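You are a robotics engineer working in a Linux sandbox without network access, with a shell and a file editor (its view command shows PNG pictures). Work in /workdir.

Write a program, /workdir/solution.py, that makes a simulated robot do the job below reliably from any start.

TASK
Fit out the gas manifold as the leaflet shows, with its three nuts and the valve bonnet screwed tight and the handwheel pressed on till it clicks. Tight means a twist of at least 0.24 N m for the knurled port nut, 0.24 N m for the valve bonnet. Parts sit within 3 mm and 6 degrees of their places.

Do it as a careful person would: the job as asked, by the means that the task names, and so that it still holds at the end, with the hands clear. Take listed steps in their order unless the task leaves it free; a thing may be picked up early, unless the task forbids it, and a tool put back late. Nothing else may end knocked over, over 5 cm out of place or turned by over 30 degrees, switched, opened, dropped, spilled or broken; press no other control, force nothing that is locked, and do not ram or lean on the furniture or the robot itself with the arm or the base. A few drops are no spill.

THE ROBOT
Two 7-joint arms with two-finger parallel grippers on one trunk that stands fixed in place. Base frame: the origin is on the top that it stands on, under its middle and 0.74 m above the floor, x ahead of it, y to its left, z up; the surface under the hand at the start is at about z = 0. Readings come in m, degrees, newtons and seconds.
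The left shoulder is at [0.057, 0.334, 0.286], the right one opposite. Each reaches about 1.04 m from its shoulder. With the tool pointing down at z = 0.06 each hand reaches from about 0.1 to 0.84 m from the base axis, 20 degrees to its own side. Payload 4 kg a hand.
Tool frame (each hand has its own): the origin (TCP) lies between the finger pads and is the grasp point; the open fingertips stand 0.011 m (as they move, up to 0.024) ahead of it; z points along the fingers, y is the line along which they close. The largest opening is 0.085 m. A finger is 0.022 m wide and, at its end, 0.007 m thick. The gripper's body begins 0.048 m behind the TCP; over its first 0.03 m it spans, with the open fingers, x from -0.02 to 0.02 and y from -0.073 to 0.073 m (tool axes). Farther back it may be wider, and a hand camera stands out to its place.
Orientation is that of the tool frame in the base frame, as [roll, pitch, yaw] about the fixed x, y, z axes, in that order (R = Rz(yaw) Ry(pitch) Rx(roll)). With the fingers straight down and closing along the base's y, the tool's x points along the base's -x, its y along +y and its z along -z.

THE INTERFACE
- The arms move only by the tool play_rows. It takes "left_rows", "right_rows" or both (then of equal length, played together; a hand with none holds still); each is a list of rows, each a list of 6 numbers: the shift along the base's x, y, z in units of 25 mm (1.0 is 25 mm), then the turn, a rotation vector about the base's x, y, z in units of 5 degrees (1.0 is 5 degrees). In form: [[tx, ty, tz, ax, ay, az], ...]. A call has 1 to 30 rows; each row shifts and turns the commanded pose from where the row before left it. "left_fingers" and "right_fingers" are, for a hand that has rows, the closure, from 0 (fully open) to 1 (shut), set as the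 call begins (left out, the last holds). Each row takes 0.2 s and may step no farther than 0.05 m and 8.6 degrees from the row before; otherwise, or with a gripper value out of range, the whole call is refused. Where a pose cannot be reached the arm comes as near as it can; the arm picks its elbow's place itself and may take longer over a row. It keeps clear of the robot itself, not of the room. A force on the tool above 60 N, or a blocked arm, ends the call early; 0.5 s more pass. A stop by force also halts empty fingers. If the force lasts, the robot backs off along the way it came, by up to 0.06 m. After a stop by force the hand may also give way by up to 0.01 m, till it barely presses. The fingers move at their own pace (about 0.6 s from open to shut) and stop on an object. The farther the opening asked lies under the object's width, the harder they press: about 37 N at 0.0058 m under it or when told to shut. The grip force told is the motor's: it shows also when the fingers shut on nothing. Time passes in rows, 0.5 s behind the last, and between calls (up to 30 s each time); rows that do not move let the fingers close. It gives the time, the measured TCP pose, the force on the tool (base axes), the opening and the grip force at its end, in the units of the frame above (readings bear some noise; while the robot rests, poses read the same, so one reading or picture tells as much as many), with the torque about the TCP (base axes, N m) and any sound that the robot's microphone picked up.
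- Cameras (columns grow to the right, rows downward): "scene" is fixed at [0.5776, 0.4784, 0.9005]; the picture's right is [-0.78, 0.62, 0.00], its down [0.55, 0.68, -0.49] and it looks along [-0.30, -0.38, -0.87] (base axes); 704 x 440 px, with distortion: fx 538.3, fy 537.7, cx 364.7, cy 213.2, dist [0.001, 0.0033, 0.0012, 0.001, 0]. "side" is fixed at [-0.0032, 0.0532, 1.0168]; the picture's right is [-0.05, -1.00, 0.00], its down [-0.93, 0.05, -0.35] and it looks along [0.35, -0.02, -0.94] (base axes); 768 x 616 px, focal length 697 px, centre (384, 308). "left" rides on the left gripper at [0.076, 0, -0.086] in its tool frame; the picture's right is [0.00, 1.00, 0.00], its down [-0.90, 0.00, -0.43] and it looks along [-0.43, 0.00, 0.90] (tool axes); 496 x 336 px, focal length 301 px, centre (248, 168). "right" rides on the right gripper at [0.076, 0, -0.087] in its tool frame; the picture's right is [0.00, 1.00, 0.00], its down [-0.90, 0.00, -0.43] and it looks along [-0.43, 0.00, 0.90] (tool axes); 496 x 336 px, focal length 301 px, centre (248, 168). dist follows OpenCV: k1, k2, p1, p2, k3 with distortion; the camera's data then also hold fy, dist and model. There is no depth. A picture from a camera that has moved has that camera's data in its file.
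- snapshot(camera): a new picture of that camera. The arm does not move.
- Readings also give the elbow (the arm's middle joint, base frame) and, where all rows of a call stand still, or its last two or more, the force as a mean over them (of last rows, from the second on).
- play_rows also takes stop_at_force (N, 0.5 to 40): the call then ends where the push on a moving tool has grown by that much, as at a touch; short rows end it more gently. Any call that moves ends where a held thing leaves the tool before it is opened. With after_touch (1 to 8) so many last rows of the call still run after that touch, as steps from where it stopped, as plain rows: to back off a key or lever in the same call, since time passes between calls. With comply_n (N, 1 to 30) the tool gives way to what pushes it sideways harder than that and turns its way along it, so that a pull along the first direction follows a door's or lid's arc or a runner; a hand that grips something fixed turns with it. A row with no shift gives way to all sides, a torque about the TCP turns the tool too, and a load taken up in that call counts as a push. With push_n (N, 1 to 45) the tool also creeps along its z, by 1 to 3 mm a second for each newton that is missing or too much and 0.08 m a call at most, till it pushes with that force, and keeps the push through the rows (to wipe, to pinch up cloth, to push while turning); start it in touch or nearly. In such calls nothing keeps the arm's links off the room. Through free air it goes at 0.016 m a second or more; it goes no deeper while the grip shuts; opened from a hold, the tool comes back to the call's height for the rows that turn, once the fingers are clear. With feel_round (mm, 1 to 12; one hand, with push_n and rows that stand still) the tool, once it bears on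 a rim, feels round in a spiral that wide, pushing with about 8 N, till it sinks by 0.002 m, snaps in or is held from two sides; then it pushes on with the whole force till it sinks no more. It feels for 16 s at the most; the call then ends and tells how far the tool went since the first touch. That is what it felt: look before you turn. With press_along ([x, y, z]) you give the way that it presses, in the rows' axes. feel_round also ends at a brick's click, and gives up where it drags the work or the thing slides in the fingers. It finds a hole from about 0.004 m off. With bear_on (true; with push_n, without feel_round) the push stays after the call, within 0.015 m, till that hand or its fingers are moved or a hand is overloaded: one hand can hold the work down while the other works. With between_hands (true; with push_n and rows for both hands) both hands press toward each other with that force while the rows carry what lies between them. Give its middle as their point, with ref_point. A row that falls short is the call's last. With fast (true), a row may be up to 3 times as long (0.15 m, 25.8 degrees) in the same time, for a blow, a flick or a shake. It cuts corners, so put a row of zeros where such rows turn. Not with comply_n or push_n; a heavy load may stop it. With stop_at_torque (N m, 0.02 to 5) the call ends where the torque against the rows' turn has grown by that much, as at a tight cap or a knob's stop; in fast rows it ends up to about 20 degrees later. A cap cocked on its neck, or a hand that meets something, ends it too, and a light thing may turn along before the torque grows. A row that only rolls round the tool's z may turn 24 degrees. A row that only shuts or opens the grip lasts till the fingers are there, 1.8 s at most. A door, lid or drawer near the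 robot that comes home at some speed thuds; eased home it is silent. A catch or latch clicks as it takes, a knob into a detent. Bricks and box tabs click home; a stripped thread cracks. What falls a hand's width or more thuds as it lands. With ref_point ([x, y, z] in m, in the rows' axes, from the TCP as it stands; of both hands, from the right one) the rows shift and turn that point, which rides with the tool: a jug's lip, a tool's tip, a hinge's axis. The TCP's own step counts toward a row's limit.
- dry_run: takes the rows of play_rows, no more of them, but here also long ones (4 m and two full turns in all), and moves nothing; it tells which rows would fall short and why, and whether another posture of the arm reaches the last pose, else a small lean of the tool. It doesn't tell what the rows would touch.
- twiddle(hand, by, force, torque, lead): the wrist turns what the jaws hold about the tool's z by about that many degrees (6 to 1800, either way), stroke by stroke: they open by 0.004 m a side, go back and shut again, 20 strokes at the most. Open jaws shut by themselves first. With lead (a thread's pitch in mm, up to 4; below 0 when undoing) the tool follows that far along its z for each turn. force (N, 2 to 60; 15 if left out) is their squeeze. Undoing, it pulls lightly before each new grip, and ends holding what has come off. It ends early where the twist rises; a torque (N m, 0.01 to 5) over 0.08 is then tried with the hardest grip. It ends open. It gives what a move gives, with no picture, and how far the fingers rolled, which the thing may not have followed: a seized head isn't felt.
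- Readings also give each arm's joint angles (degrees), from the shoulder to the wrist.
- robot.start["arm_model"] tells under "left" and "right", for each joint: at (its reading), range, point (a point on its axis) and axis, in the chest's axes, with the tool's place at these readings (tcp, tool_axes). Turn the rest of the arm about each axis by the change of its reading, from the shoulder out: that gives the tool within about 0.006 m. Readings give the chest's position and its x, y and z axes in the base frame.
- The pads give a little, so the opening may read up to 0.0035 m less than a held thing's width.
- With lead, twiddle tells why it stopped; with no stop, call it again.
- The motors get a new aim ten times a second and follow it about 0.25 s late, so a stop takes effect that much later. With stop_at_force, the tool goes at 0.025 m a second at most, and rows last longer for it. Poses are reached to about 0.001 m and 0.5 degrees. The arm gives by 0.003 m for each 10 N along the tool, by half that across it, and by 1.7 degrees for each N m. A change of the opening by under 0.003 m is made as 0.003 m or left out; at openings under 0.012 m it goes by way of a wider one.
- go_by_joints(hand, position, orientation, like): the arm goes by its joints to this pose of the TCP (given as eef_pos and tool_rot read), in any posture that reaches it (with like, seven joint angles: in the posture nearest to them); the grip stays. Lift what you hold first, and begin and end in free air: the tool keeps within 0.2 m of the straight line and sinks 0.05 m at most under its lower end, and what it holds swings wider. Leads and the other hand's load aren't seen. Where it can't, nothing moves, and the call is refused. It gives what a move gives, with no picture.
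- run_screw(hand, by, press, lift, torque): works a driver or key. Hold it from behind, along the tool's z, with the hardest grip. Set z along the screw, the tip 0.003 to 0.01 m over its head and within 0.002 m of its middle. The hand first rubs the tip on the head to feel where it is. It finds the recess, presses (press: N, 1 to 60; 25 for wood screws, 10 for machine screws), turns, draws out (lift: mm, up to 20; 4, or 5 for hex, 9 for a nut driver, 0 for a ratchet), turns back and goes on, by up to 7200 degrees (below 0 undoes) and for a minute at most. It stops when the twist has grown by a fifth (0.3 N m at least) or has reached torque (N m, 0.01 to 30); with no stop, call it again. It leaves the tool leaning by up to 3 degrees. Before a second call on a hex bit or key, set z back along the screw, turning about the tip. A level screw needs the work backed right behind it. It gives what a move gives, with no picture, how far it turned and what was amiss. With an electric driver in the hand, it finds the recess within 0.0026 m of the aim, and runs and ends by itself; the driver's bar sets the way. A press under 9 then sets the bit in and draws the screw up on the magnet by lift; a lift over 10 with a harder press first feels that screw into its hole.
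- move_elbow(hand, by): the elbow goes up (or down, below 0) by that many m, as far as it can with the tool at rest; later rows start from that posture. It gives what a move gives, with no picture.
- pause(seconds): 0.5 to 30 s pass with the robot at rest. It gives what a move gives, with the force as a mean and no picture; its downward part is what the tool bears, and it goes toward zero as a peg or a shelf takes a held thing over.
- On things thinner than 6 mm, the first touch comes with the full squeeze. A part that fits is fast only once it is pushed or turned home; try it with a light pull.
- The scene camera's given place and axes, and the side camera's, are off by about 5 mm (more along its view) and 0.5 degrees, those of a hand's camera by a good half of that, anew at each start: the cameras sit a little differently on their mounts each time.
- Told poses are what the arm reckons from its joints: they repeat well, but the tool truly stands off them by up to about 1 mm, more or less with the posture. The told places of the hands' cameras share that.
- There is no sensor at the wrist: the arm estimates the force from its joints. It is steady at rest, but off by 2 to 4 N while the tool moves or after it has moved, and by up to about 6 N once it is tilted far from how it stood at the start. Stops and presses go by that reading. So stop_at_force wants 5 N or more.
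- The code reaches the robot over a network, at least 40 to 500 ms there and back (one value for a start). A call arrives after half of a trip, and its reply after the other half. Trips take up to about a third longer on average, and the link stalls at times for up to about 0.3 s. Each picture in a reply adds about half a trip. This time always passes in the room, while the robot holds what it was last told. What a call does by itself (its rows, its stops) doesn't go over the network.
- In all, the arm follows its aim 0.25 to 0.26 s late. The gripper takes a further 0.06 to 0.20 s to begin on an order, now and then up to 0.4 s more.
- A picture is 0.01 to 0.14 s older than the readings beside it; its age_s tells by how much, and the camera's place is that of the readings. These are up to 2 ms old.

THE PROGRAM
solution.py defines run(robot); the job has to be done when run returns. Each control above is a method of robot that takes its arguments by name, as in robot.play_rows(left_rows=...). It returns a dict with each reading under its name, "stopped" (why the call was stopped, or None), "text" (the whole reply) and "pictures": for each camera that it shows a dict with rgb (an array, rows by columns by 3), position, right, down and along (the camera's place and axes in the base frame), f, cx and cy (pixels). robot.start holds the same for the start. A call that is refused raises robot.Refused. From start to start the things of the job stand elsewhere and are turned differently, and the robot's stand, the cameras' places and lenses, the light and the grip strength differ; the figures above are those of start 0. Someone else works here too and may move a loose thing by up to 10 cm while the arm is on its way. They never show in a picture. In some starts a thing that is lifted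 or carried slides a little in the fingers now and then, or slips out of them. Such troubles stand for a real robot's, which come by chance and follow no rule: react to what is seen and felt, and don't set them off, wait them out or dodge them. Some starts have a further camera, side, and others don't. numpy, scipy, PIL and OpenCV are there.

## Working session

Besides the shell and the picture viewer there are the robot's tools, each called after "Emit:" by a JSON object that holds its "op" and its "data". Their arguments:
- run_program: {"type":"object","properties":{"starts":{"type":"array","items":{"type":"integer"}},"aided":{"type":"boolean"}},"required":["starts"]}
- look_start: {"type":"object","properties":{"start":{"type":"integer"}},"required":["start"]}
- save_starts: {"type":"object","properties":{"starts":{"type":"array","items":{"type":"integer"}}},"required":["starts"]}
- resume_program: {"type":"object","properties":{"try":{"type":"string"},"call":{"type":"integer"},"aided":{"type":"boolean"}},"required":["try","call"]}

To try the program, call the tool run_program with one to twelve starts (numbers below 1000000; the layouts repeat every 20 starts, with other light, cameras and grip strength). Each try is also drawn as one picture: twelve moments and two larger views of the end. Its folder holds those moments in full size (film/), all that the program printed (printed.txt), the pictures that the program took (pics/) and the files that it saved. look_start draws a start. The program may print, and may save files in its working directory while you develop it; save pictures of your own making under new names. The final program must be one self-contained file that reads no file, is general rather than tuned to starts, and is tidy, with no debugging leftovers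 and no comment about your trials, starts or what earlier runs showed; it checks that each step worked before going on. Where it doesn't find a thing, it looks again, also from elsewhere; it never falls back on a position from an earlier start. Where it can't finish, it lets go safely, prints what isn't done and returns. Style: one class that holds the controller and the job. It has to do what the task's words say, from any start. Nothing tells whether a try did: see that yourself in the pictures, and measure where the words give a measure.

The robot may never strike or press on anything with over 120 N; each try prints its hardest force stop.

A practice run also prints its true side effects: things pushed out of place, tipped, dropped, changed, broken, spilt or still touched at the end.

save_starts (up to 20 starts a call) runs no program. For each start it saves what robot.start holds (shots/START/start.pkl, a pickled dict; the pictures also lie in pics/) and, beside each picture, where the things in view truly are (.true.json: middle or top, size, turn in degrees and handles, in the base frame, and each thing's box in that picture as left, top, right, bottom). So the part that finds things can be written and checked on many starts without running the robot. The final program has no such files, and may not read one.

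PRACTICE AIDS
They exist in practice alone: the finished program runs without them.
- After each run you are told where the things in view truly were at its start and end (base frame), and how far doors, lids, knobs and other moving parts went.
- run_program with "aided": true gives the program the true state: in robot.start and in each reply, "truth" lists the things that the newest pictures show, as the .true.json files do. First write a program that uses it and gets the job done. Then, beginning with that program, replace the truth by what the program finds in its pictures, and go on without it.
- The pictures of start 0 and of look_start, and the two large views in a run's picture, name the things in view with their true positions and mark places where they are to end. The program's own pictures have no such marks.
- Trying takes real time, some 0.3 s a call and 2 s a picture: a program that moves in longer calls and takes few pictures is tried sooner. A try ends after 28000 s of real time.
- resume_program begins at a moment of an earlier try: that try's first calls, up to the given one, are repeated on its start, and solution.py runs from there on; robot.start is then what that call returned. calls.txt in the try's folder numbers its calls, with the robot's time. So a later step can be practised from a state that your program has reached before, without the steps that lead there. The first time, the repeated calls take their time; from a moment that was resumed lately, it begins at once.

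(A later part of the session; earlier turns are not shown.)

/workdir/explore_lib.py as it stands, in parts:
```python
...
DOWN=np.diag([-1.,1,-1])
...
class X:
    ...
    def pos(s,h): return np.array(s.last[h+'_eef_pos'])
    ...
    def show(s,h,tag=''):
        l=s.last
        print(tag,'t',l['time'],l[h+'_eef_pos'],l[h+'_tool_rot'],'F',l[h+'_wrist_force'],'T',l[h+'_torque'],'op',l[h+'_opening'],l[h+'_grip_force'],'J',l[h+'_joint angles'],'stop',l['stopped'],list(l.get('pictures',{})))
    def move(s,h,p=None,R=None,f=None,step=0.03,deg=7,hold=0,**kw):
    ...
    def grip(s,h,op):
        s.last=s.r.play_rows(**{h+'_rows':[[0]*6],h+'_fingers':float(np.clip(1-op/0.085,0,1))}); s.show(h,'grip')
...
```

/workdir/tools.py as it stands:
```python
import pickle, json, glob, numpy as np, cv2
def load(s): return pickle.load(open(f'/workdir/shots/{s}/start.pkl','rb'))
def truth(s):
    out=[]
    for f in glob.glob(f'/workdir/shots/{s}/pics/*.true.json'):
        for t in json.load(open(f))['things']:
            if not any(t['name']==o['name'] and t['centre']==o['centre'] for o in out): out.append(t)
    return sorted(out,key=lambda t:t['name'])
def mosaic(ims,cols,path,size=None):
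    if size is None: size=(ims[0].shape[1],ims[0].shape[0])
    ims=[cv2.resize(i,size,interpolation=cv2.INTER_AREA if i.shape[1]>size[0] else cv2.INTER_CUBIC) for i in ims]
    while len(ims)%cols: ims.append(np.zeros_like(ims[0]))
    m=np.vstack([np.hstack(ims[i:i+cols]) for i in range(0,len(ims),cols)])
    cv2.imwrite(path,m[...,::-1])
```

View /workdir/tmp/a.png

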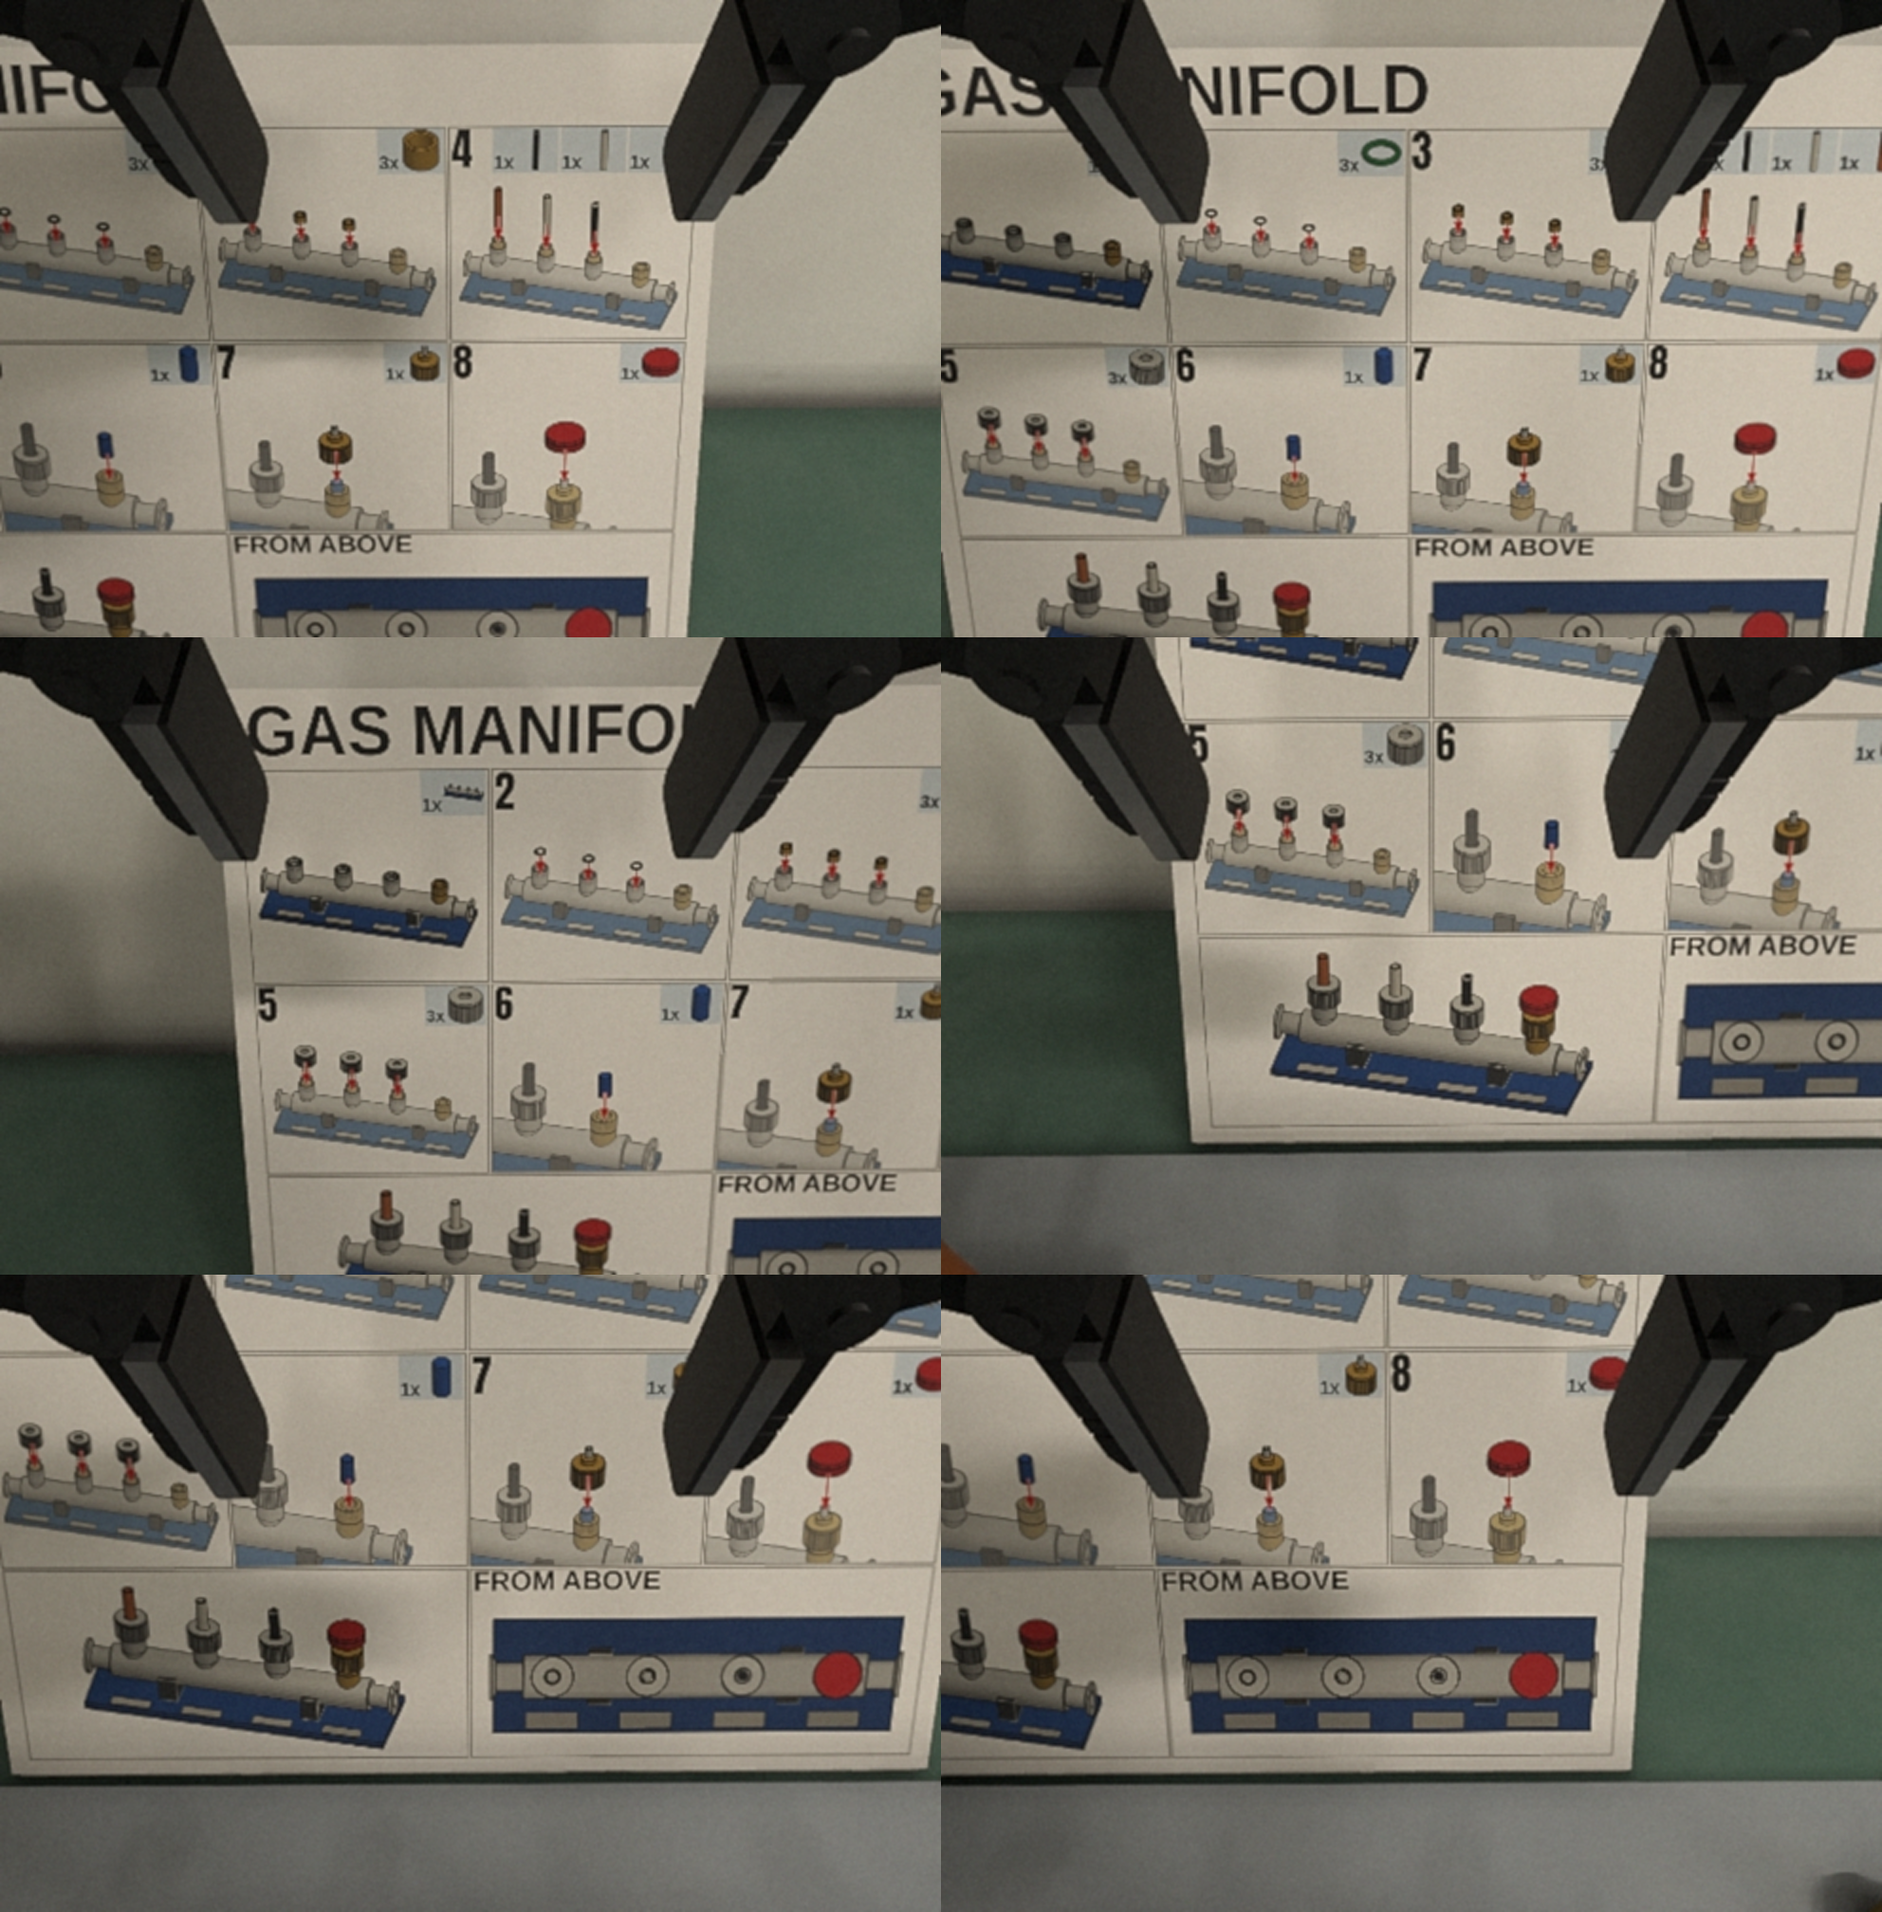

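View /workdir/tmp/b.png

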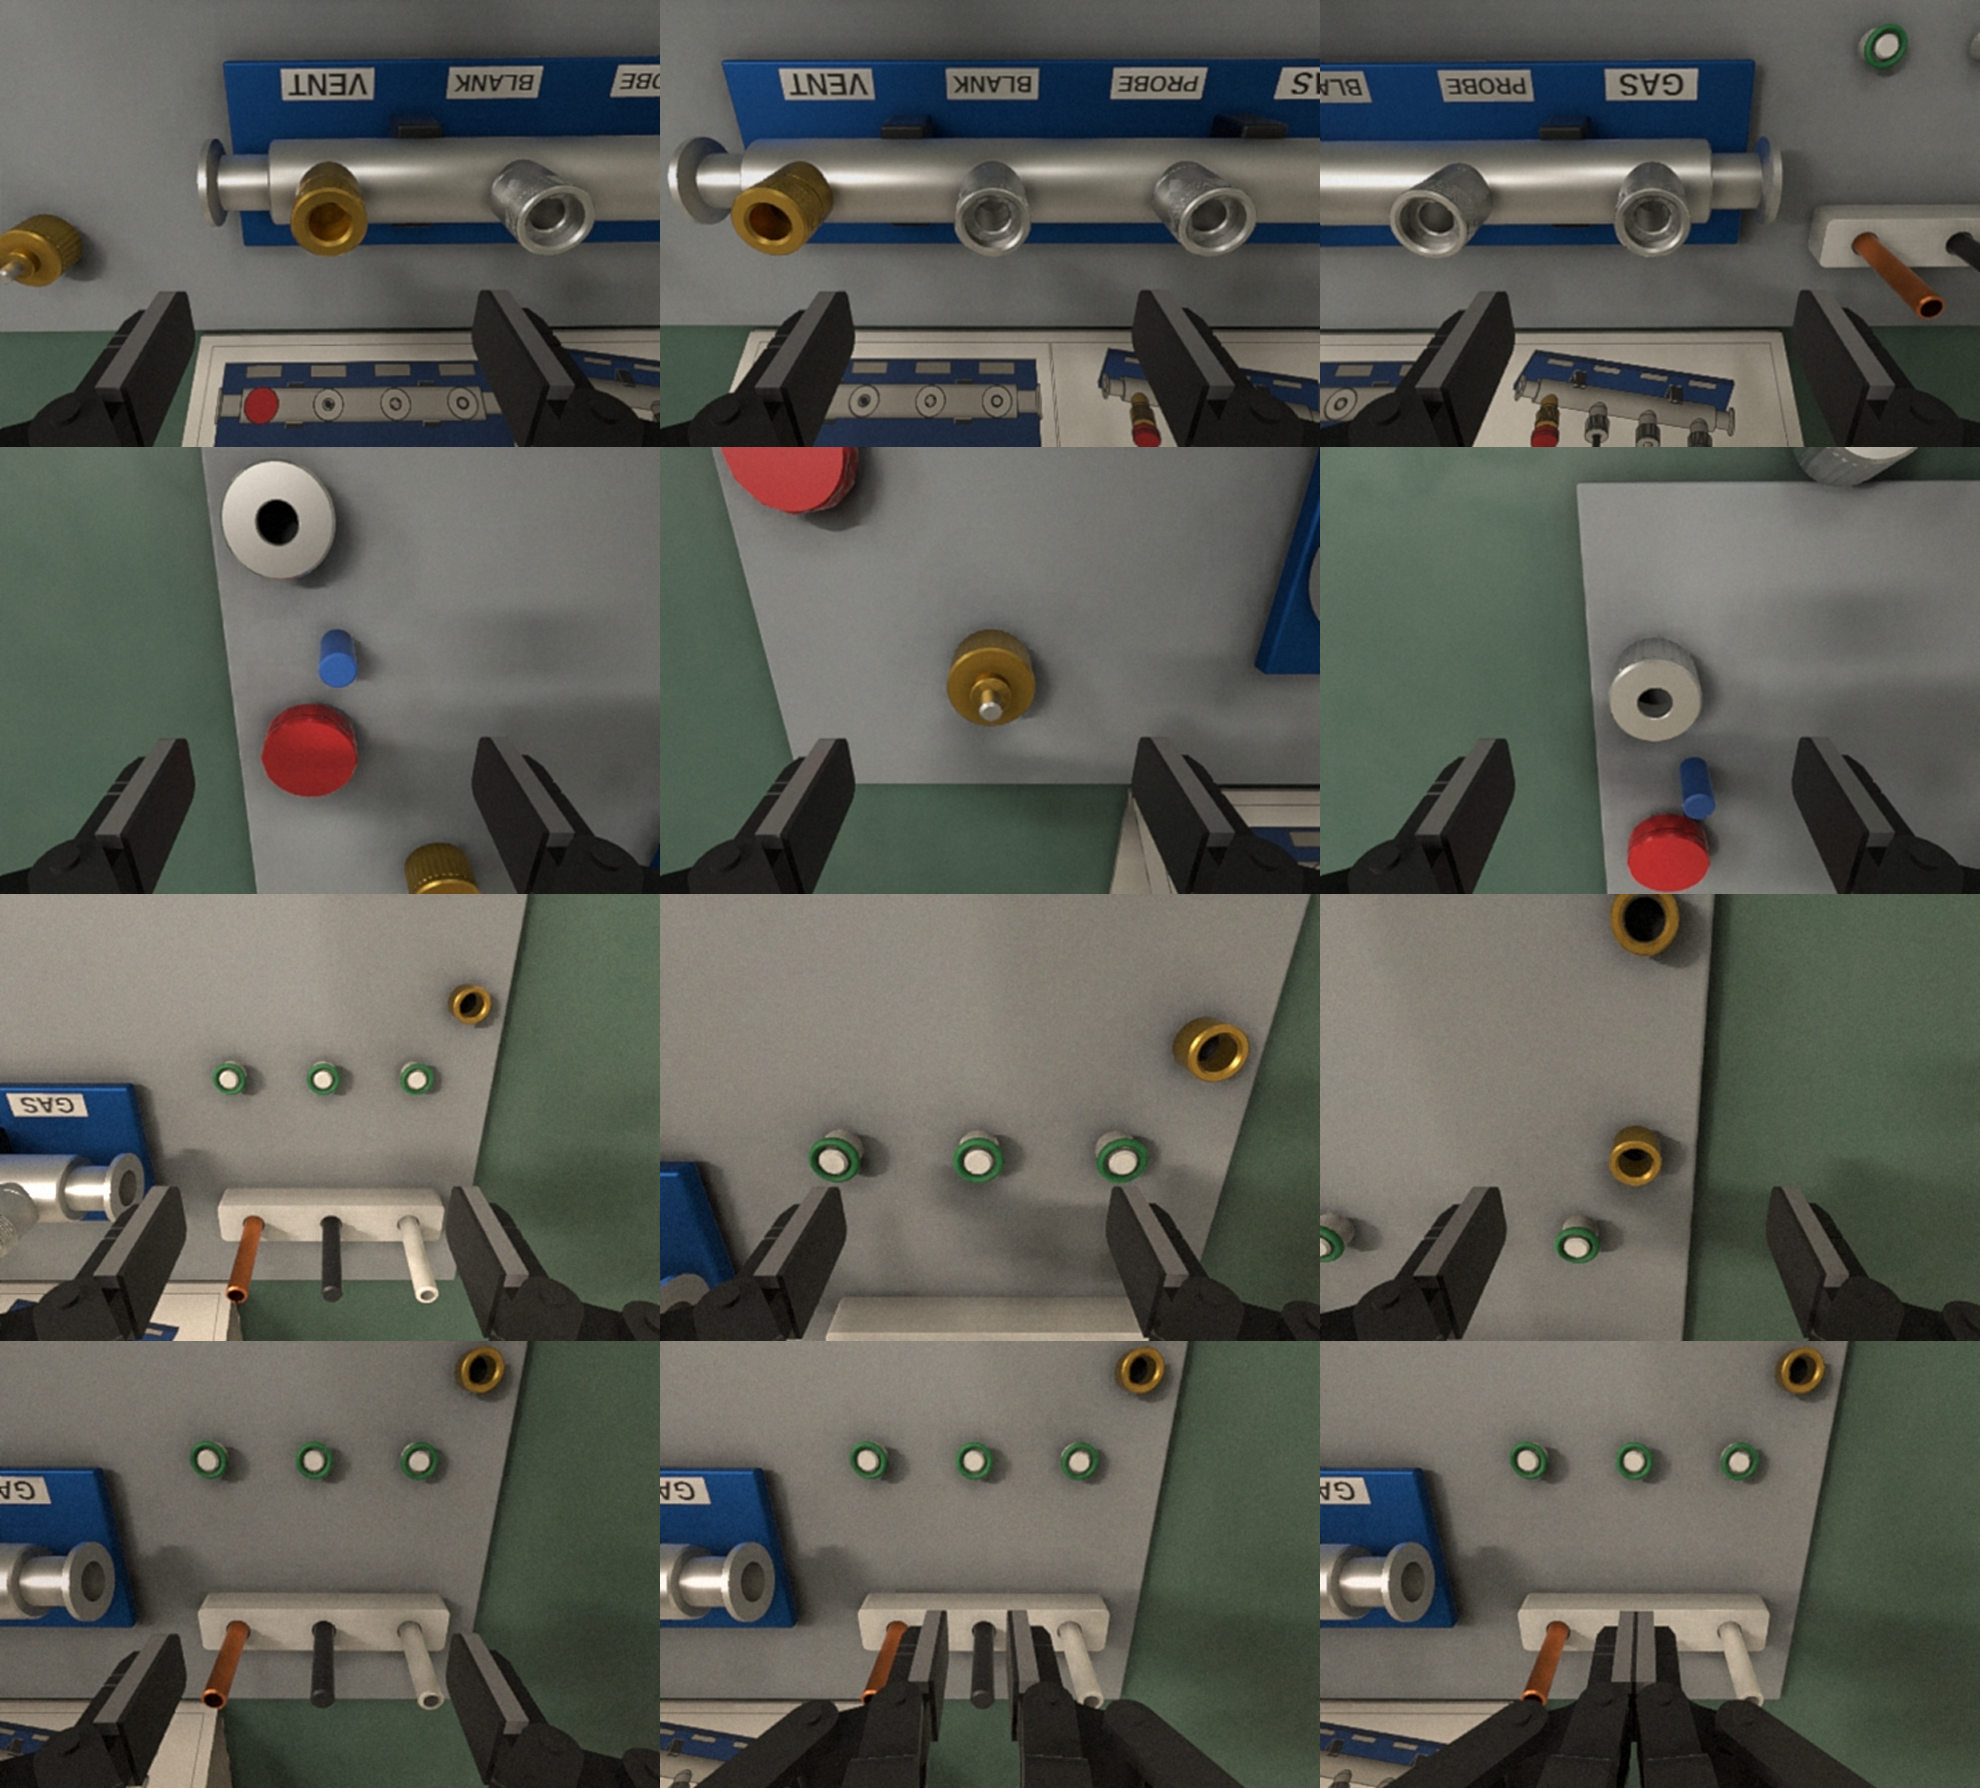

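```bash
cd /workdir; python3 - <<'EOF'
s=open('explore_lib.py').read()
s=s.replace("        print(tag,'t',","        s.log(tag,'t',").replace(",'J',l[h+'_joint angles']","").replace(",list(l.get('pictures',{}))",",[x for x in l['text'].split('\\n') if not x.startswith(('time','left_','right_','chest','left joints','right joints'))]")
s+='''    def log(s,*a):
        with open('log.txt','a') as f: print(*a,file=f)
    def fine(s,h,p,R=DOWN,n=3,tol=0.0002,**kw):
        for i in range(n):
            s.move(h,p,R,**kw)
            if np.linalg.norm(s.pos(h)-p)<tol: break
    def truth(s,c,name,near,tag=None):
        r=s.r.snapshot(camera=c); p=r['pictures'][c]
        pickle.dump((p,{k:v for k,v in r.items() if k!='pictures'}),open(f'{tag or s.n}.pkl','wb')); s.n+=1
        t=r['truth']; t=t['things'] if isinstance(t,dict) else t
        t=[x for x in t if name in x['name']]
        if not t: s.log('TRUTH none',name); return
        x=min(t,key=lambda x:np.linalg.norm(np.array(x['centre'])-near))
        s.log('TRUTH',tag,x['name'],x['centre'],x['foot_top_z'],x['tilt'],x['yaw']); return x
'''
open('explore_lib.py','w').write(s)
EOF
cat explore_lib.py > solution.py; cat >> solution.py <<'EOF'
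def run(robot):
    x=X(robot); h='left'
    x.move('right',[0.35,-0.35,0.25],DOWN)
    ports=[np.array([0.415,y,0.098]) for y in (0.15,0.07,-0.01)]
    for i,(ry_,op,tip) in enumerate([(0.26,0.018,0.0205),(0.315,0.016,0.020),(0.37,0.014,0.021)]):
        x.move(h,[0.36,ry_,0.15],DOWN,f=1-0.032/0.085)
        x.fine(h,[0.36,ry_,0.06])
        x.fine(h,[0.36,ry_,tip+0.024],step=0.005)
        x.truth(h,'ring',x.pos(h),f'r{i}a')
        x.grip(h,op)
        x.move(h,[0.36,ry_,0.07],DOWN,step=0.008)
        x.move(h,[0.36,ry_,0.15],DOWN)
        x.truth(h,'ring',x.pos(h),f'r{i}b')
        P=ports[i]
        x.fine(h,P+[0,0,0.04])
        x.truth(h,'ring',x.pos(h),f'r{i}c')
        x.move(h,P+[0,0,0.022],DOWN,step=0.002,stop_at_force=5)
        x.truth(h,'ring',x.pos(h),f'r{i}d')
        x.move(h,x.pos(h)+[0,0,0.001],DOWN)
        x.grip(h,0.028)
        x.move(h,P+[0.06,0,0.05],DOWN)
        x.truth(h,'ring',P,f'r{i}e')
    for i,F in enumerate([(0.317,0.395,0.017),(0.234,0.398,0.017),(0.172,0.146,0.007)]):
        F=np.array(F)
        x.move(h,[x.pos(h)[0],x.pos(h)[1],0.16],DOWN)
        x.move(h,[F[0],F[1],0.16],DOWN,f=1-0.036/0.085)
        x.fine(h,F+[0,0,0.05])
        x.fine(h,F+[0,0,0.025],step=0.008)
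        x.grip(h,0.016)
        x.move(h,[F[0],F[1],0.16],DOWN)
        x.truth(h,'ferr',x.pos(h),f'f{i}b')
        P=ports[i]
        x.move(h,P+[0,0,0.062],DOWN)
        x.fine(h,P+[0,0,0.04])
        x.truth(h,'ferr',x.pos(h),f'f{i}c')
        x.move(h,P+[0,0,0.022],DOWN,step=0.002,stop_at_force=6)
        x.truth(h,'ferr',x.pos(h),f'f{i}d')
        x.move(h,x.pos(h)+[0,0,0.001],DOWN)
        x.grip(h,0.028)
        x.move(h,P+[0,0,0.05],DOWN)
        x.truth(h,'ferr',P,f'f{i}e')
EOF
cat > show.py <<'EOF'
import sys
from tools import *
run=sys.argv[1]; cols=int(sys.argv[2]); names=sys.argv[3:]
crop=None
if names[0].startswith('c='): crop=eval(names[0][2:]); names=names[1:]
ims=[]
for n in names:
    im=pickle.load(open(glob.glob(f'runs/{run}*/{n}.pkl')[0],'rb'))[0]['rgb']
    if crop: im=im[crop[1]:crop[3],crop[0]:crop[2]]
    k=(1500//cols)/im.shape[1]
    im=cv2.resize(im,None,fx=k,fy=k,interpolation=cv2.INTER_CUBIC); cv2.putText(im,n,(4,16),0,0.6,(255,255,0),2); ims.append(im)
mosaic(ims,cols,'tmp/a.png')
EOF
```

```text
(no output)
```

Emit:
{"op": "run_program", "data": {"starts": [0], "aided": true}}

```text
start 0: the program ran to its end; ended at 134 s after 132 calls; force stops 0; side effects: none; picture: runs/004_start0/film.png
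truly, at the start (base frame, m): seal ring middle [0.36, 0.37, 0.021], turned -90.0 degrees; brass ferrule middle [0.234, 0.398, 0.017], turned 16.0 degrees; copper inlet pipe middle [0.46, 0.268, 0.049], turned -90.0 degrees; seal ring middle [0.36, 0.315, 0.021], turned -90.0 degrees; brass ferrule middle [0.317, 0.395, 0.017], turned -88.0 degrees; ceramic probe tube middle [0.46, 0.372, 0.049], turned -90.0 degrees; seal ring middle [0.36, 0.26, 0.021], turned -90.0 degrees; brass ferrule middle [0.172, 0.146, 0.007], turned 53.0 degrees; blanking rod middle [0.46, 0.32, 0.049], turned -90.0 degrees; valve poppet middle [0.331, -0.313, 0.024], turned -156.0 degrees; knurled port nut middle [0.186, -0.267, 0.017], turned -131.0 degrees; knurled port nut middle [0.25, 0.097, 0.022], turned 75.0 degrees; knurled port nut middle [0.281, -0.332, 0.022], turned -139.0 degrees; valve bonnet middle [0.465, -0.257, 0.031], turned -144.0 degrees; valve handwheel middle [0.378, -0.325, 0.019], turned 12.0 degrees; gas manifold middle [0.415, 0.03, 0.054], turned -90.0 degrees
truly, at the end (base frame, m): seal ring middle [0.36, 0.375, 0.019], turned -91.0 degrees; brass ferrule middle [0.234, 0.398, 0.017], turned 16.0 degrees; copper inlet pipe middle [0.46, 0.268, 0.049], turned -90.0 degrees; seal ring middle [0.415, 0.07, 0.094], turned -90.0 degrees; brass ferrule middle [0.415, 0.15, 0.099], turned -86.0 degrees; ceramic probe tube middle [0.46, 0.372, 0.049], turned -90.0 degrees; seal ring middle [0.361, 0.271, 0.018], turned -86.0 degrees; brass ferrule middle [0.172, 0.146, 0.007], turned 53.0 degrees; blanking rod middle [0.46, 0.32, 0.049], turned -90.0 degrees; valve poppet middle [0.331, -0.313, 0.024], turned -156.0 degrees; knurled port nut middle [0.186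, -0.267, 0.017], turned -131.0 degrees; knurled port nut middle [0.25, 0.097, 0.022], turned 75.0 degrees; knurled port nut middle [0.281, -0.332, 0.022], turned -139.0 degrees; valve bonnet middle [0.465, -0.257, 0.031], turned -144.0 degrees; valve handwheel middle [0.378, -0.325, 0.019], turned 12.0 degrees; gas manifold middle [0.415, 0.03, 0.054], turned -90.0 degrees
```

```bash
cd /workdir; sed -e 's/stop None \[\]//' -e 's/T \[[^]]*\]//' runs/004_start0/log.txt | head -75; python3 show.py 004 5 c=170,130,330,290 r0a r0b r0c r0d r0e r1a r1b r1c r1d r1e r2a r2b f0b f0d f0e f1b f1c f1d f2b f2d
```

```text
move t 4.8 [0.3495, -0.3499, 0.2499] [179.8, 0.0, -180.0] F [-0.7, -0.4, 0.2]  op 0.085 0.0 
move t 6.3 [0.3595, 0.2598, 0.1498] [179.9, 0.1, 179.9] F [-0.9, 2.0, 0.2]  op 0.032 0.1 
move t 7.7 [0.3605, 0.2602, 0.0603] [-179.9, 0.0, 180.0] F [-1.3, 2.4, 0.7]  op 0.032 0.0 
move t 8.4 [0.3606, 0.2604, 0.0604] [180.0, 0.0, 180.0] F [-1.3, 2.4, 0.7]  op 0.032 0.1 
move t 9.2 [0.3599, 0.2592, 0.0602] [180.0, 0.0, 180.0] F [-1.1, 2.9, 0.6]  op 0.032 0.2 
move t 10.5 [0.3591, 0.2605, 0.0439] [180.0, 0.0, 180.0] F [-0.6, 2.6, 1.6]  op 0.032 0.0 
move t 11.2 [0.361, 0.2599, 0.0446] [-179.9, 0.0, 180.0] F [-0.8, 3.1, 1.1]  op 0.032 0.1 
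move t 12.0 [0.3596, 0.2607, 0.0447] [180.0, 0.0, 180.0] F [-0.6, 2.7, 0.3]  op 0.032 0.0 
TRUTH r0a seal ring [0.36, 0.26, 0.021] [0.019, 0.023] 0 -90.0
grip t 13.2 [0.3597, 0.2606, 0.0448] [180.0, 0.0, 180.0] F [-0.9, 2.3, 0.0]  op 0.0191 3.8 
move t 14.6 [0.3595, 0.2597, 0.0698] [180.0, 0.0, 180.0] F [1.0, 1.6, -1.4]  op 0.0191 3.3 
move t 15.7 [0.3603, 0.2602, 0.1498] [179.9, 0.1, 180.0] F [0.2, 2.9, -0.1]  op 0.0179 0.1 
TRUTH r0b seal ring [0.361, 0.271, 0.018] [0.009, 0.027] 50 -86.0
move t 17.3 [0.4148, 0.1498, 0.137] [179.8, -0.2, -179.9] F [-0.1, 2.5, 0.1]  op 0.0179 0.1 
move t 18.1 [0.4155, 0.1505, 0.1391] [-180.0, -0.1, -179.9] F [-1.0, 2.1, 0.1]  op 0.0179 0.1 
move t 18.8 [0.4149, 0.1497, 0.1381] [179.9, -0.1, -179.9] F [-0.2, 1.5, 0.1]  op 0.0179 0.0 
TRUTH r0c seal ring [0.361, 0.271, 0.018] [0.009, 0.027] 50 -86.0
move t 21.5 [0.4143, 0.1495, 0.1227] [-179.7, 0.3, -179.9] F [-0.1, 3.5, 1.2]  op 0.0179 0.0 stop stopped in row 10 (left hand): the force on the tool changed by as much as was asked; the commanded pose now lies on the row's line, as far along as the tool got ["stopped in row 10 (left hand): the force on the tool changed by as much as was asked; the commanded pose now lies on the row's line, as far along as the tool got"]
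TRUTH r0d seal ring [0.361, 0.271, 0.018] [0.009, 0.027] 50 -86.0
move t 22.3 [0.4143, 0.1495, 0.1239] [179.9, -0.1, 179.5] F [0.2, 3.7, 0.1]  op 0.0179 0.0 
grip t 23.2 [0.4145, 0.1497, 0.1237] [179.9, -0.1, 179.5] F [0.3, 4.0, 0.3]  op 0.0281 0.0 
move t 24.4 [0.4749, 0.1503, 0.1478] [180.0, -0.3, 180.0] F [0.2, 1.8, -0.6]  op 0.0281 0.1 
TRUTH r0e seal ring [0.361, 0.271, 0.018] [0.009, 0.027] 50 -86.0
move t 26.4 [0.3601, 0.3149, 0.1502] [-179.9, 0.2, -179.9] F [-0.8, 2.6, -0.4]  op 0.032 0.1 
move t 27.9 [0.3599, 0.3143, 0.0588] [-179.8, -0.1, -179.9] F [-1.1, 2.4, 1.0]  op 0.032 0.0 
move t 28.6 [0.3607, 0.3151, 0.0613] [179.7, 0.4, -179.9] F [-1.2, 2.6, -0.4]  op 0.032 0.0 
move t 29.4 [0.3593, 0.315, 0.0596] [-179.9, 0.0, 180.0] F [-0.5, 2.8, -0.2]  op 0.032 0.0 
move t 30.7 [0.3609, 0.3149, 0.0443] [179.9, -0.4, 180.0] F [-0.6, 0.4, 0.5]  op 0.032 0.1 
move t 31.5 [0.3598, 0.3154, 0.0437] [-179.8, 0.0, 180.0] F [0.5, 0.4, 0.1]  op 0.032 0.0 
move t 32.2 [0.3596, 0.3152, 0.0436] [179.8, 0.3, -180.0] F [0.2, 1.0, 0.4]  op 0.032 0.0 
TRUTH r1a seal ring [0.36, 0.315, 0.021] [0.019, 0.023] 0 -90.0
grip t 33.4 [0.3596, 0.3153, 0.0437] [179.8, 0.3, -180.0] F [0.2, 1.1, 0.5]  op 0.0195 16.7 
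move t 34.8 [0.3606, 0.314, 0.0709] [180.0, 0.2, -180.0] F [-0.8, 1.1, 0.1]  op 0.0195 17.5 
move t 36.0 [0.3593, 0.3151, 0.1499] [179.9, -0.3, 180.0] F [-1.1, 1.7, -0.5]  op 0.0195 17.8 
TRUTH r1b seal ring [0.36, 0.315, 0.127] [0.125, 0.129] 1 -90.0
move t 38.4 [0.4159, 0.0697, 0.1378] [179.9, -0.2, 180.0] F [-0.3, 3.5, -0.3]  op 0.0195 17.6 
move t 39.1 [0.4145, 0.0706, 0.1376] [-179.6, 0.2, 179.9] F [0.0, 3.6, -0.9]  op 0.0195 17.5 
move t 39.9 [0.4147, 0.0707, 0.1386] [180.0, -0.2, 179.9] F [-0.4, 3.2, -1.7]  op 0.0195 16.9 
TRUTH r1c seal ring [0.414, 0.07, 0.116] [0.114, 0.118] 1 -90.0
move t 42.6 [0.4154, 0.0696, 0.1228] [179.7, 0.1, -180.0] F [-1.0, 2.0, 1.0]  op 0.0195 17.4 stop stopped in row 10 (left hand): the force on the tool changed by as much as was asked; the commanded pose now lies on the row's line, as far along as the tool got ["stopped in row 10 (left hand): the force on the tool changed by as much as was asked; the commanded pose now lies on the row's line, as far along as the tool got"]
TRUTH r1d seal ring [0.415, 0.069, 0.1] [0.098, 0.102] 0 -90.0
move t 43.5 [0.4152, 0.07, 0.1238] [-179.6, 0.1, 180.0] F [-0.2, 1.4, 0.1]  op 0.0195 17.1 
grip t 44.5 [0.4151, 0.0699, 0.1238] [-179.6, 0.1, 180.0] F [-0.3, 1.4, 0.2]  op 0.0289 0.0 
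move t 45.6 [0.4748, 0.0699, 0.1476] [179.8, -0.1, 179.9] F [-0.9, 0.7, -1.9]  op 0.0289 0.1 
TRUTH r1e seal ring [0.415, 0.07, 0.094] [0.092, 0.096] 0 -90.0
move t 48.4 [0.3596, 0.3698, 0.1502] [179.9, 0.1, -179.6] F [-0.8, 1.8, -0.7]  op 0.0316 0.0 
move t 49.8 [0.3615, 0.3698, 0.0596] [180.0, -0.2, -180.0] F [-0.3, 1.3, 0.8]  op 0.0316 0.0 
move t 50.5 [0.3596, 0.3697, 0.0598] [179.9, -0.1, -180.0] F [-0.7, 1.7, 0.6]  op 0.0316 0.0 
move t 51.3 [0.3597, 0.3699, 0.0609] [-179.7, 0.3, 180.0] F [0.2, 1.7, -0.8]  op 0.0316 0.1 
move t 52.6 [0.3607, 0.3702, 0.0442] [-180.0, -0.2, -179.9] F [-0.2, 2.0, 0.4]  op 0.0316 0.1 
move t 53.6 [0.3599, 0.3696, 0.0454] [-180.0, -0.1, 180.0] F [0.3, 1.7, 0.3]  op 0.0316 0.0 
move t 54.3 [0.3598, 0.3699, 0.0452] [179.9, 0.3, 179.7] F [-0.9, 2.0, 0.0]  op 0.0316 0.1 
TRUTH r2a seal ring [0.36, 0.37, 0.021] [0.019, 0.023] 0 -90.0
grip t 55.4 [0.3599, 0.3698, 0.045] [179.9, 0.3, 179.7] F [-0.6, 1.3, 0.4]  op 0.0137 0.0 
move t 56.7 [0.3598, 0.3707, 0.0699] [-179.8, 0.1, -179.8] F [-0.4, 2.4, -0.9]  op 0.0137 0.1 
move t 57.8 [0.3594, 0.3698, 0.1505] [179.8, -0.2, 179.7] F [-0.2, 3.0, 0.7]  op 0.0137 0.0 
TRUTH r2b seal ring [0.36, 0.375, 0.019] [0.009, 0.028] 57 -91.0
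move t 61.2 [0.416, -0.0103, 0.1372] [-179.9, 0.0, -179.8] F [-0.8, 2.8, -0.3]  op 0.0137 0.1 
move t 62.0 [0.4151, -0.01, 0.1379] [179.9, 0.3, 179.9] F [-0.7, 1.4, -1.0]  op 0.0137 0.1 
TRUTH r2c seal ring [0.415, 0.07, 0.094] [0.092, 0.096] 0 -90.0
move t 64.6 [0.4148, -0.0093, 0.1232] [179.9, 0.2, 180.0] F [0.3, 1.9, 0.0]  op 0.0137 0.1 stop stopped in row 9 (left hand): the force on the tool changed by as much as was asked; the commanded pose now lies on the row's line, as far along as the tool got ["stopped in row 9 (left hand): the force on the tool changed by as much as was asked; the commanded pose now lies on the row's line, as far along as the tool got"]
TRUTH r2d seal ring [0.415, 0.07, 0.094] [0.092, 0.096] 0 -90.0
move t 65.4 [0.4149, -0.0095, 0.124] [-179.7, -0.1, 179.9] F [0.0, 1.3, -0.5]  op 0.0137 0.1 
grip t 66.4 [0.4152, -0.0094, 0.1242] [-179.9, -0.3, 180.0] F [0.1, 2.0, 0.4]  op 0.0277 0.0 
move t 67.5 [0.4745, -0.0094, 0.1473] [179.8, -0.3, 179.9] F [0.0, 2.0, -0.1]  op 0.0277 0.0 
TRUTH r2e seal ring [0.415, 0.07, 0.094] [0.092, 0.096] 0 -90.0
move t 68.3 [0.4747, -0.01, 0.1601] [-179.8, 0.3, 179.9] F [-0.8, 0.6, -1.2]  op 0.0277 0.1 
move t 71.9 [0.3166, 0.3948, 0.16] [-179.8, 0.1, 179.9] F [-0.1, 2.1, -0.1]  op 0.0355 0.0 
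move t 73.2 [0.3178, 0.3956, 0.0673] [-179.9, 0.1, -179.6] F [-0.8, 0.9, -0.9]  op 0.0355 0.1 
move t 74.0 [0.3171, 0.3947, 0.0675] [179.7, -0.2, 179.8] F [-0.2, 2.0, -0.7]  op 0.0355 0.2 
move t 74.7 [0.3171, 0.3949, 0.0674] [180.0, 0.2, 179.9] F [-0.4, 2.6, 0.0]  op 0.0355 0.0 
move t 76.2 [0.3169, 0.3947, 0.0419] [180.0, -0.3, -179.8] F [-1.0, 0.9, 0.0]  op 0.0355 0.0 
move t 77.0 [0.3169, 0.3948, 0.0418] [180.0, -0.3, -179.8] F [-1.3, 0.5, 0.1]  op 0.0355 0.0 
move t 77.7 [0.3168, 0.3947, 0.0418] [-180.0, 0.4, 179.7] F [-1.2, 0.7, 0.2]  op 0.0355 0.0 
grip t 78.7 [0.3173, 0.3953, 0.0416] [-180.0, 0.4, 179.7] F [-1.1, 0.6, 1.2]  op 0.0195 17.6 
```

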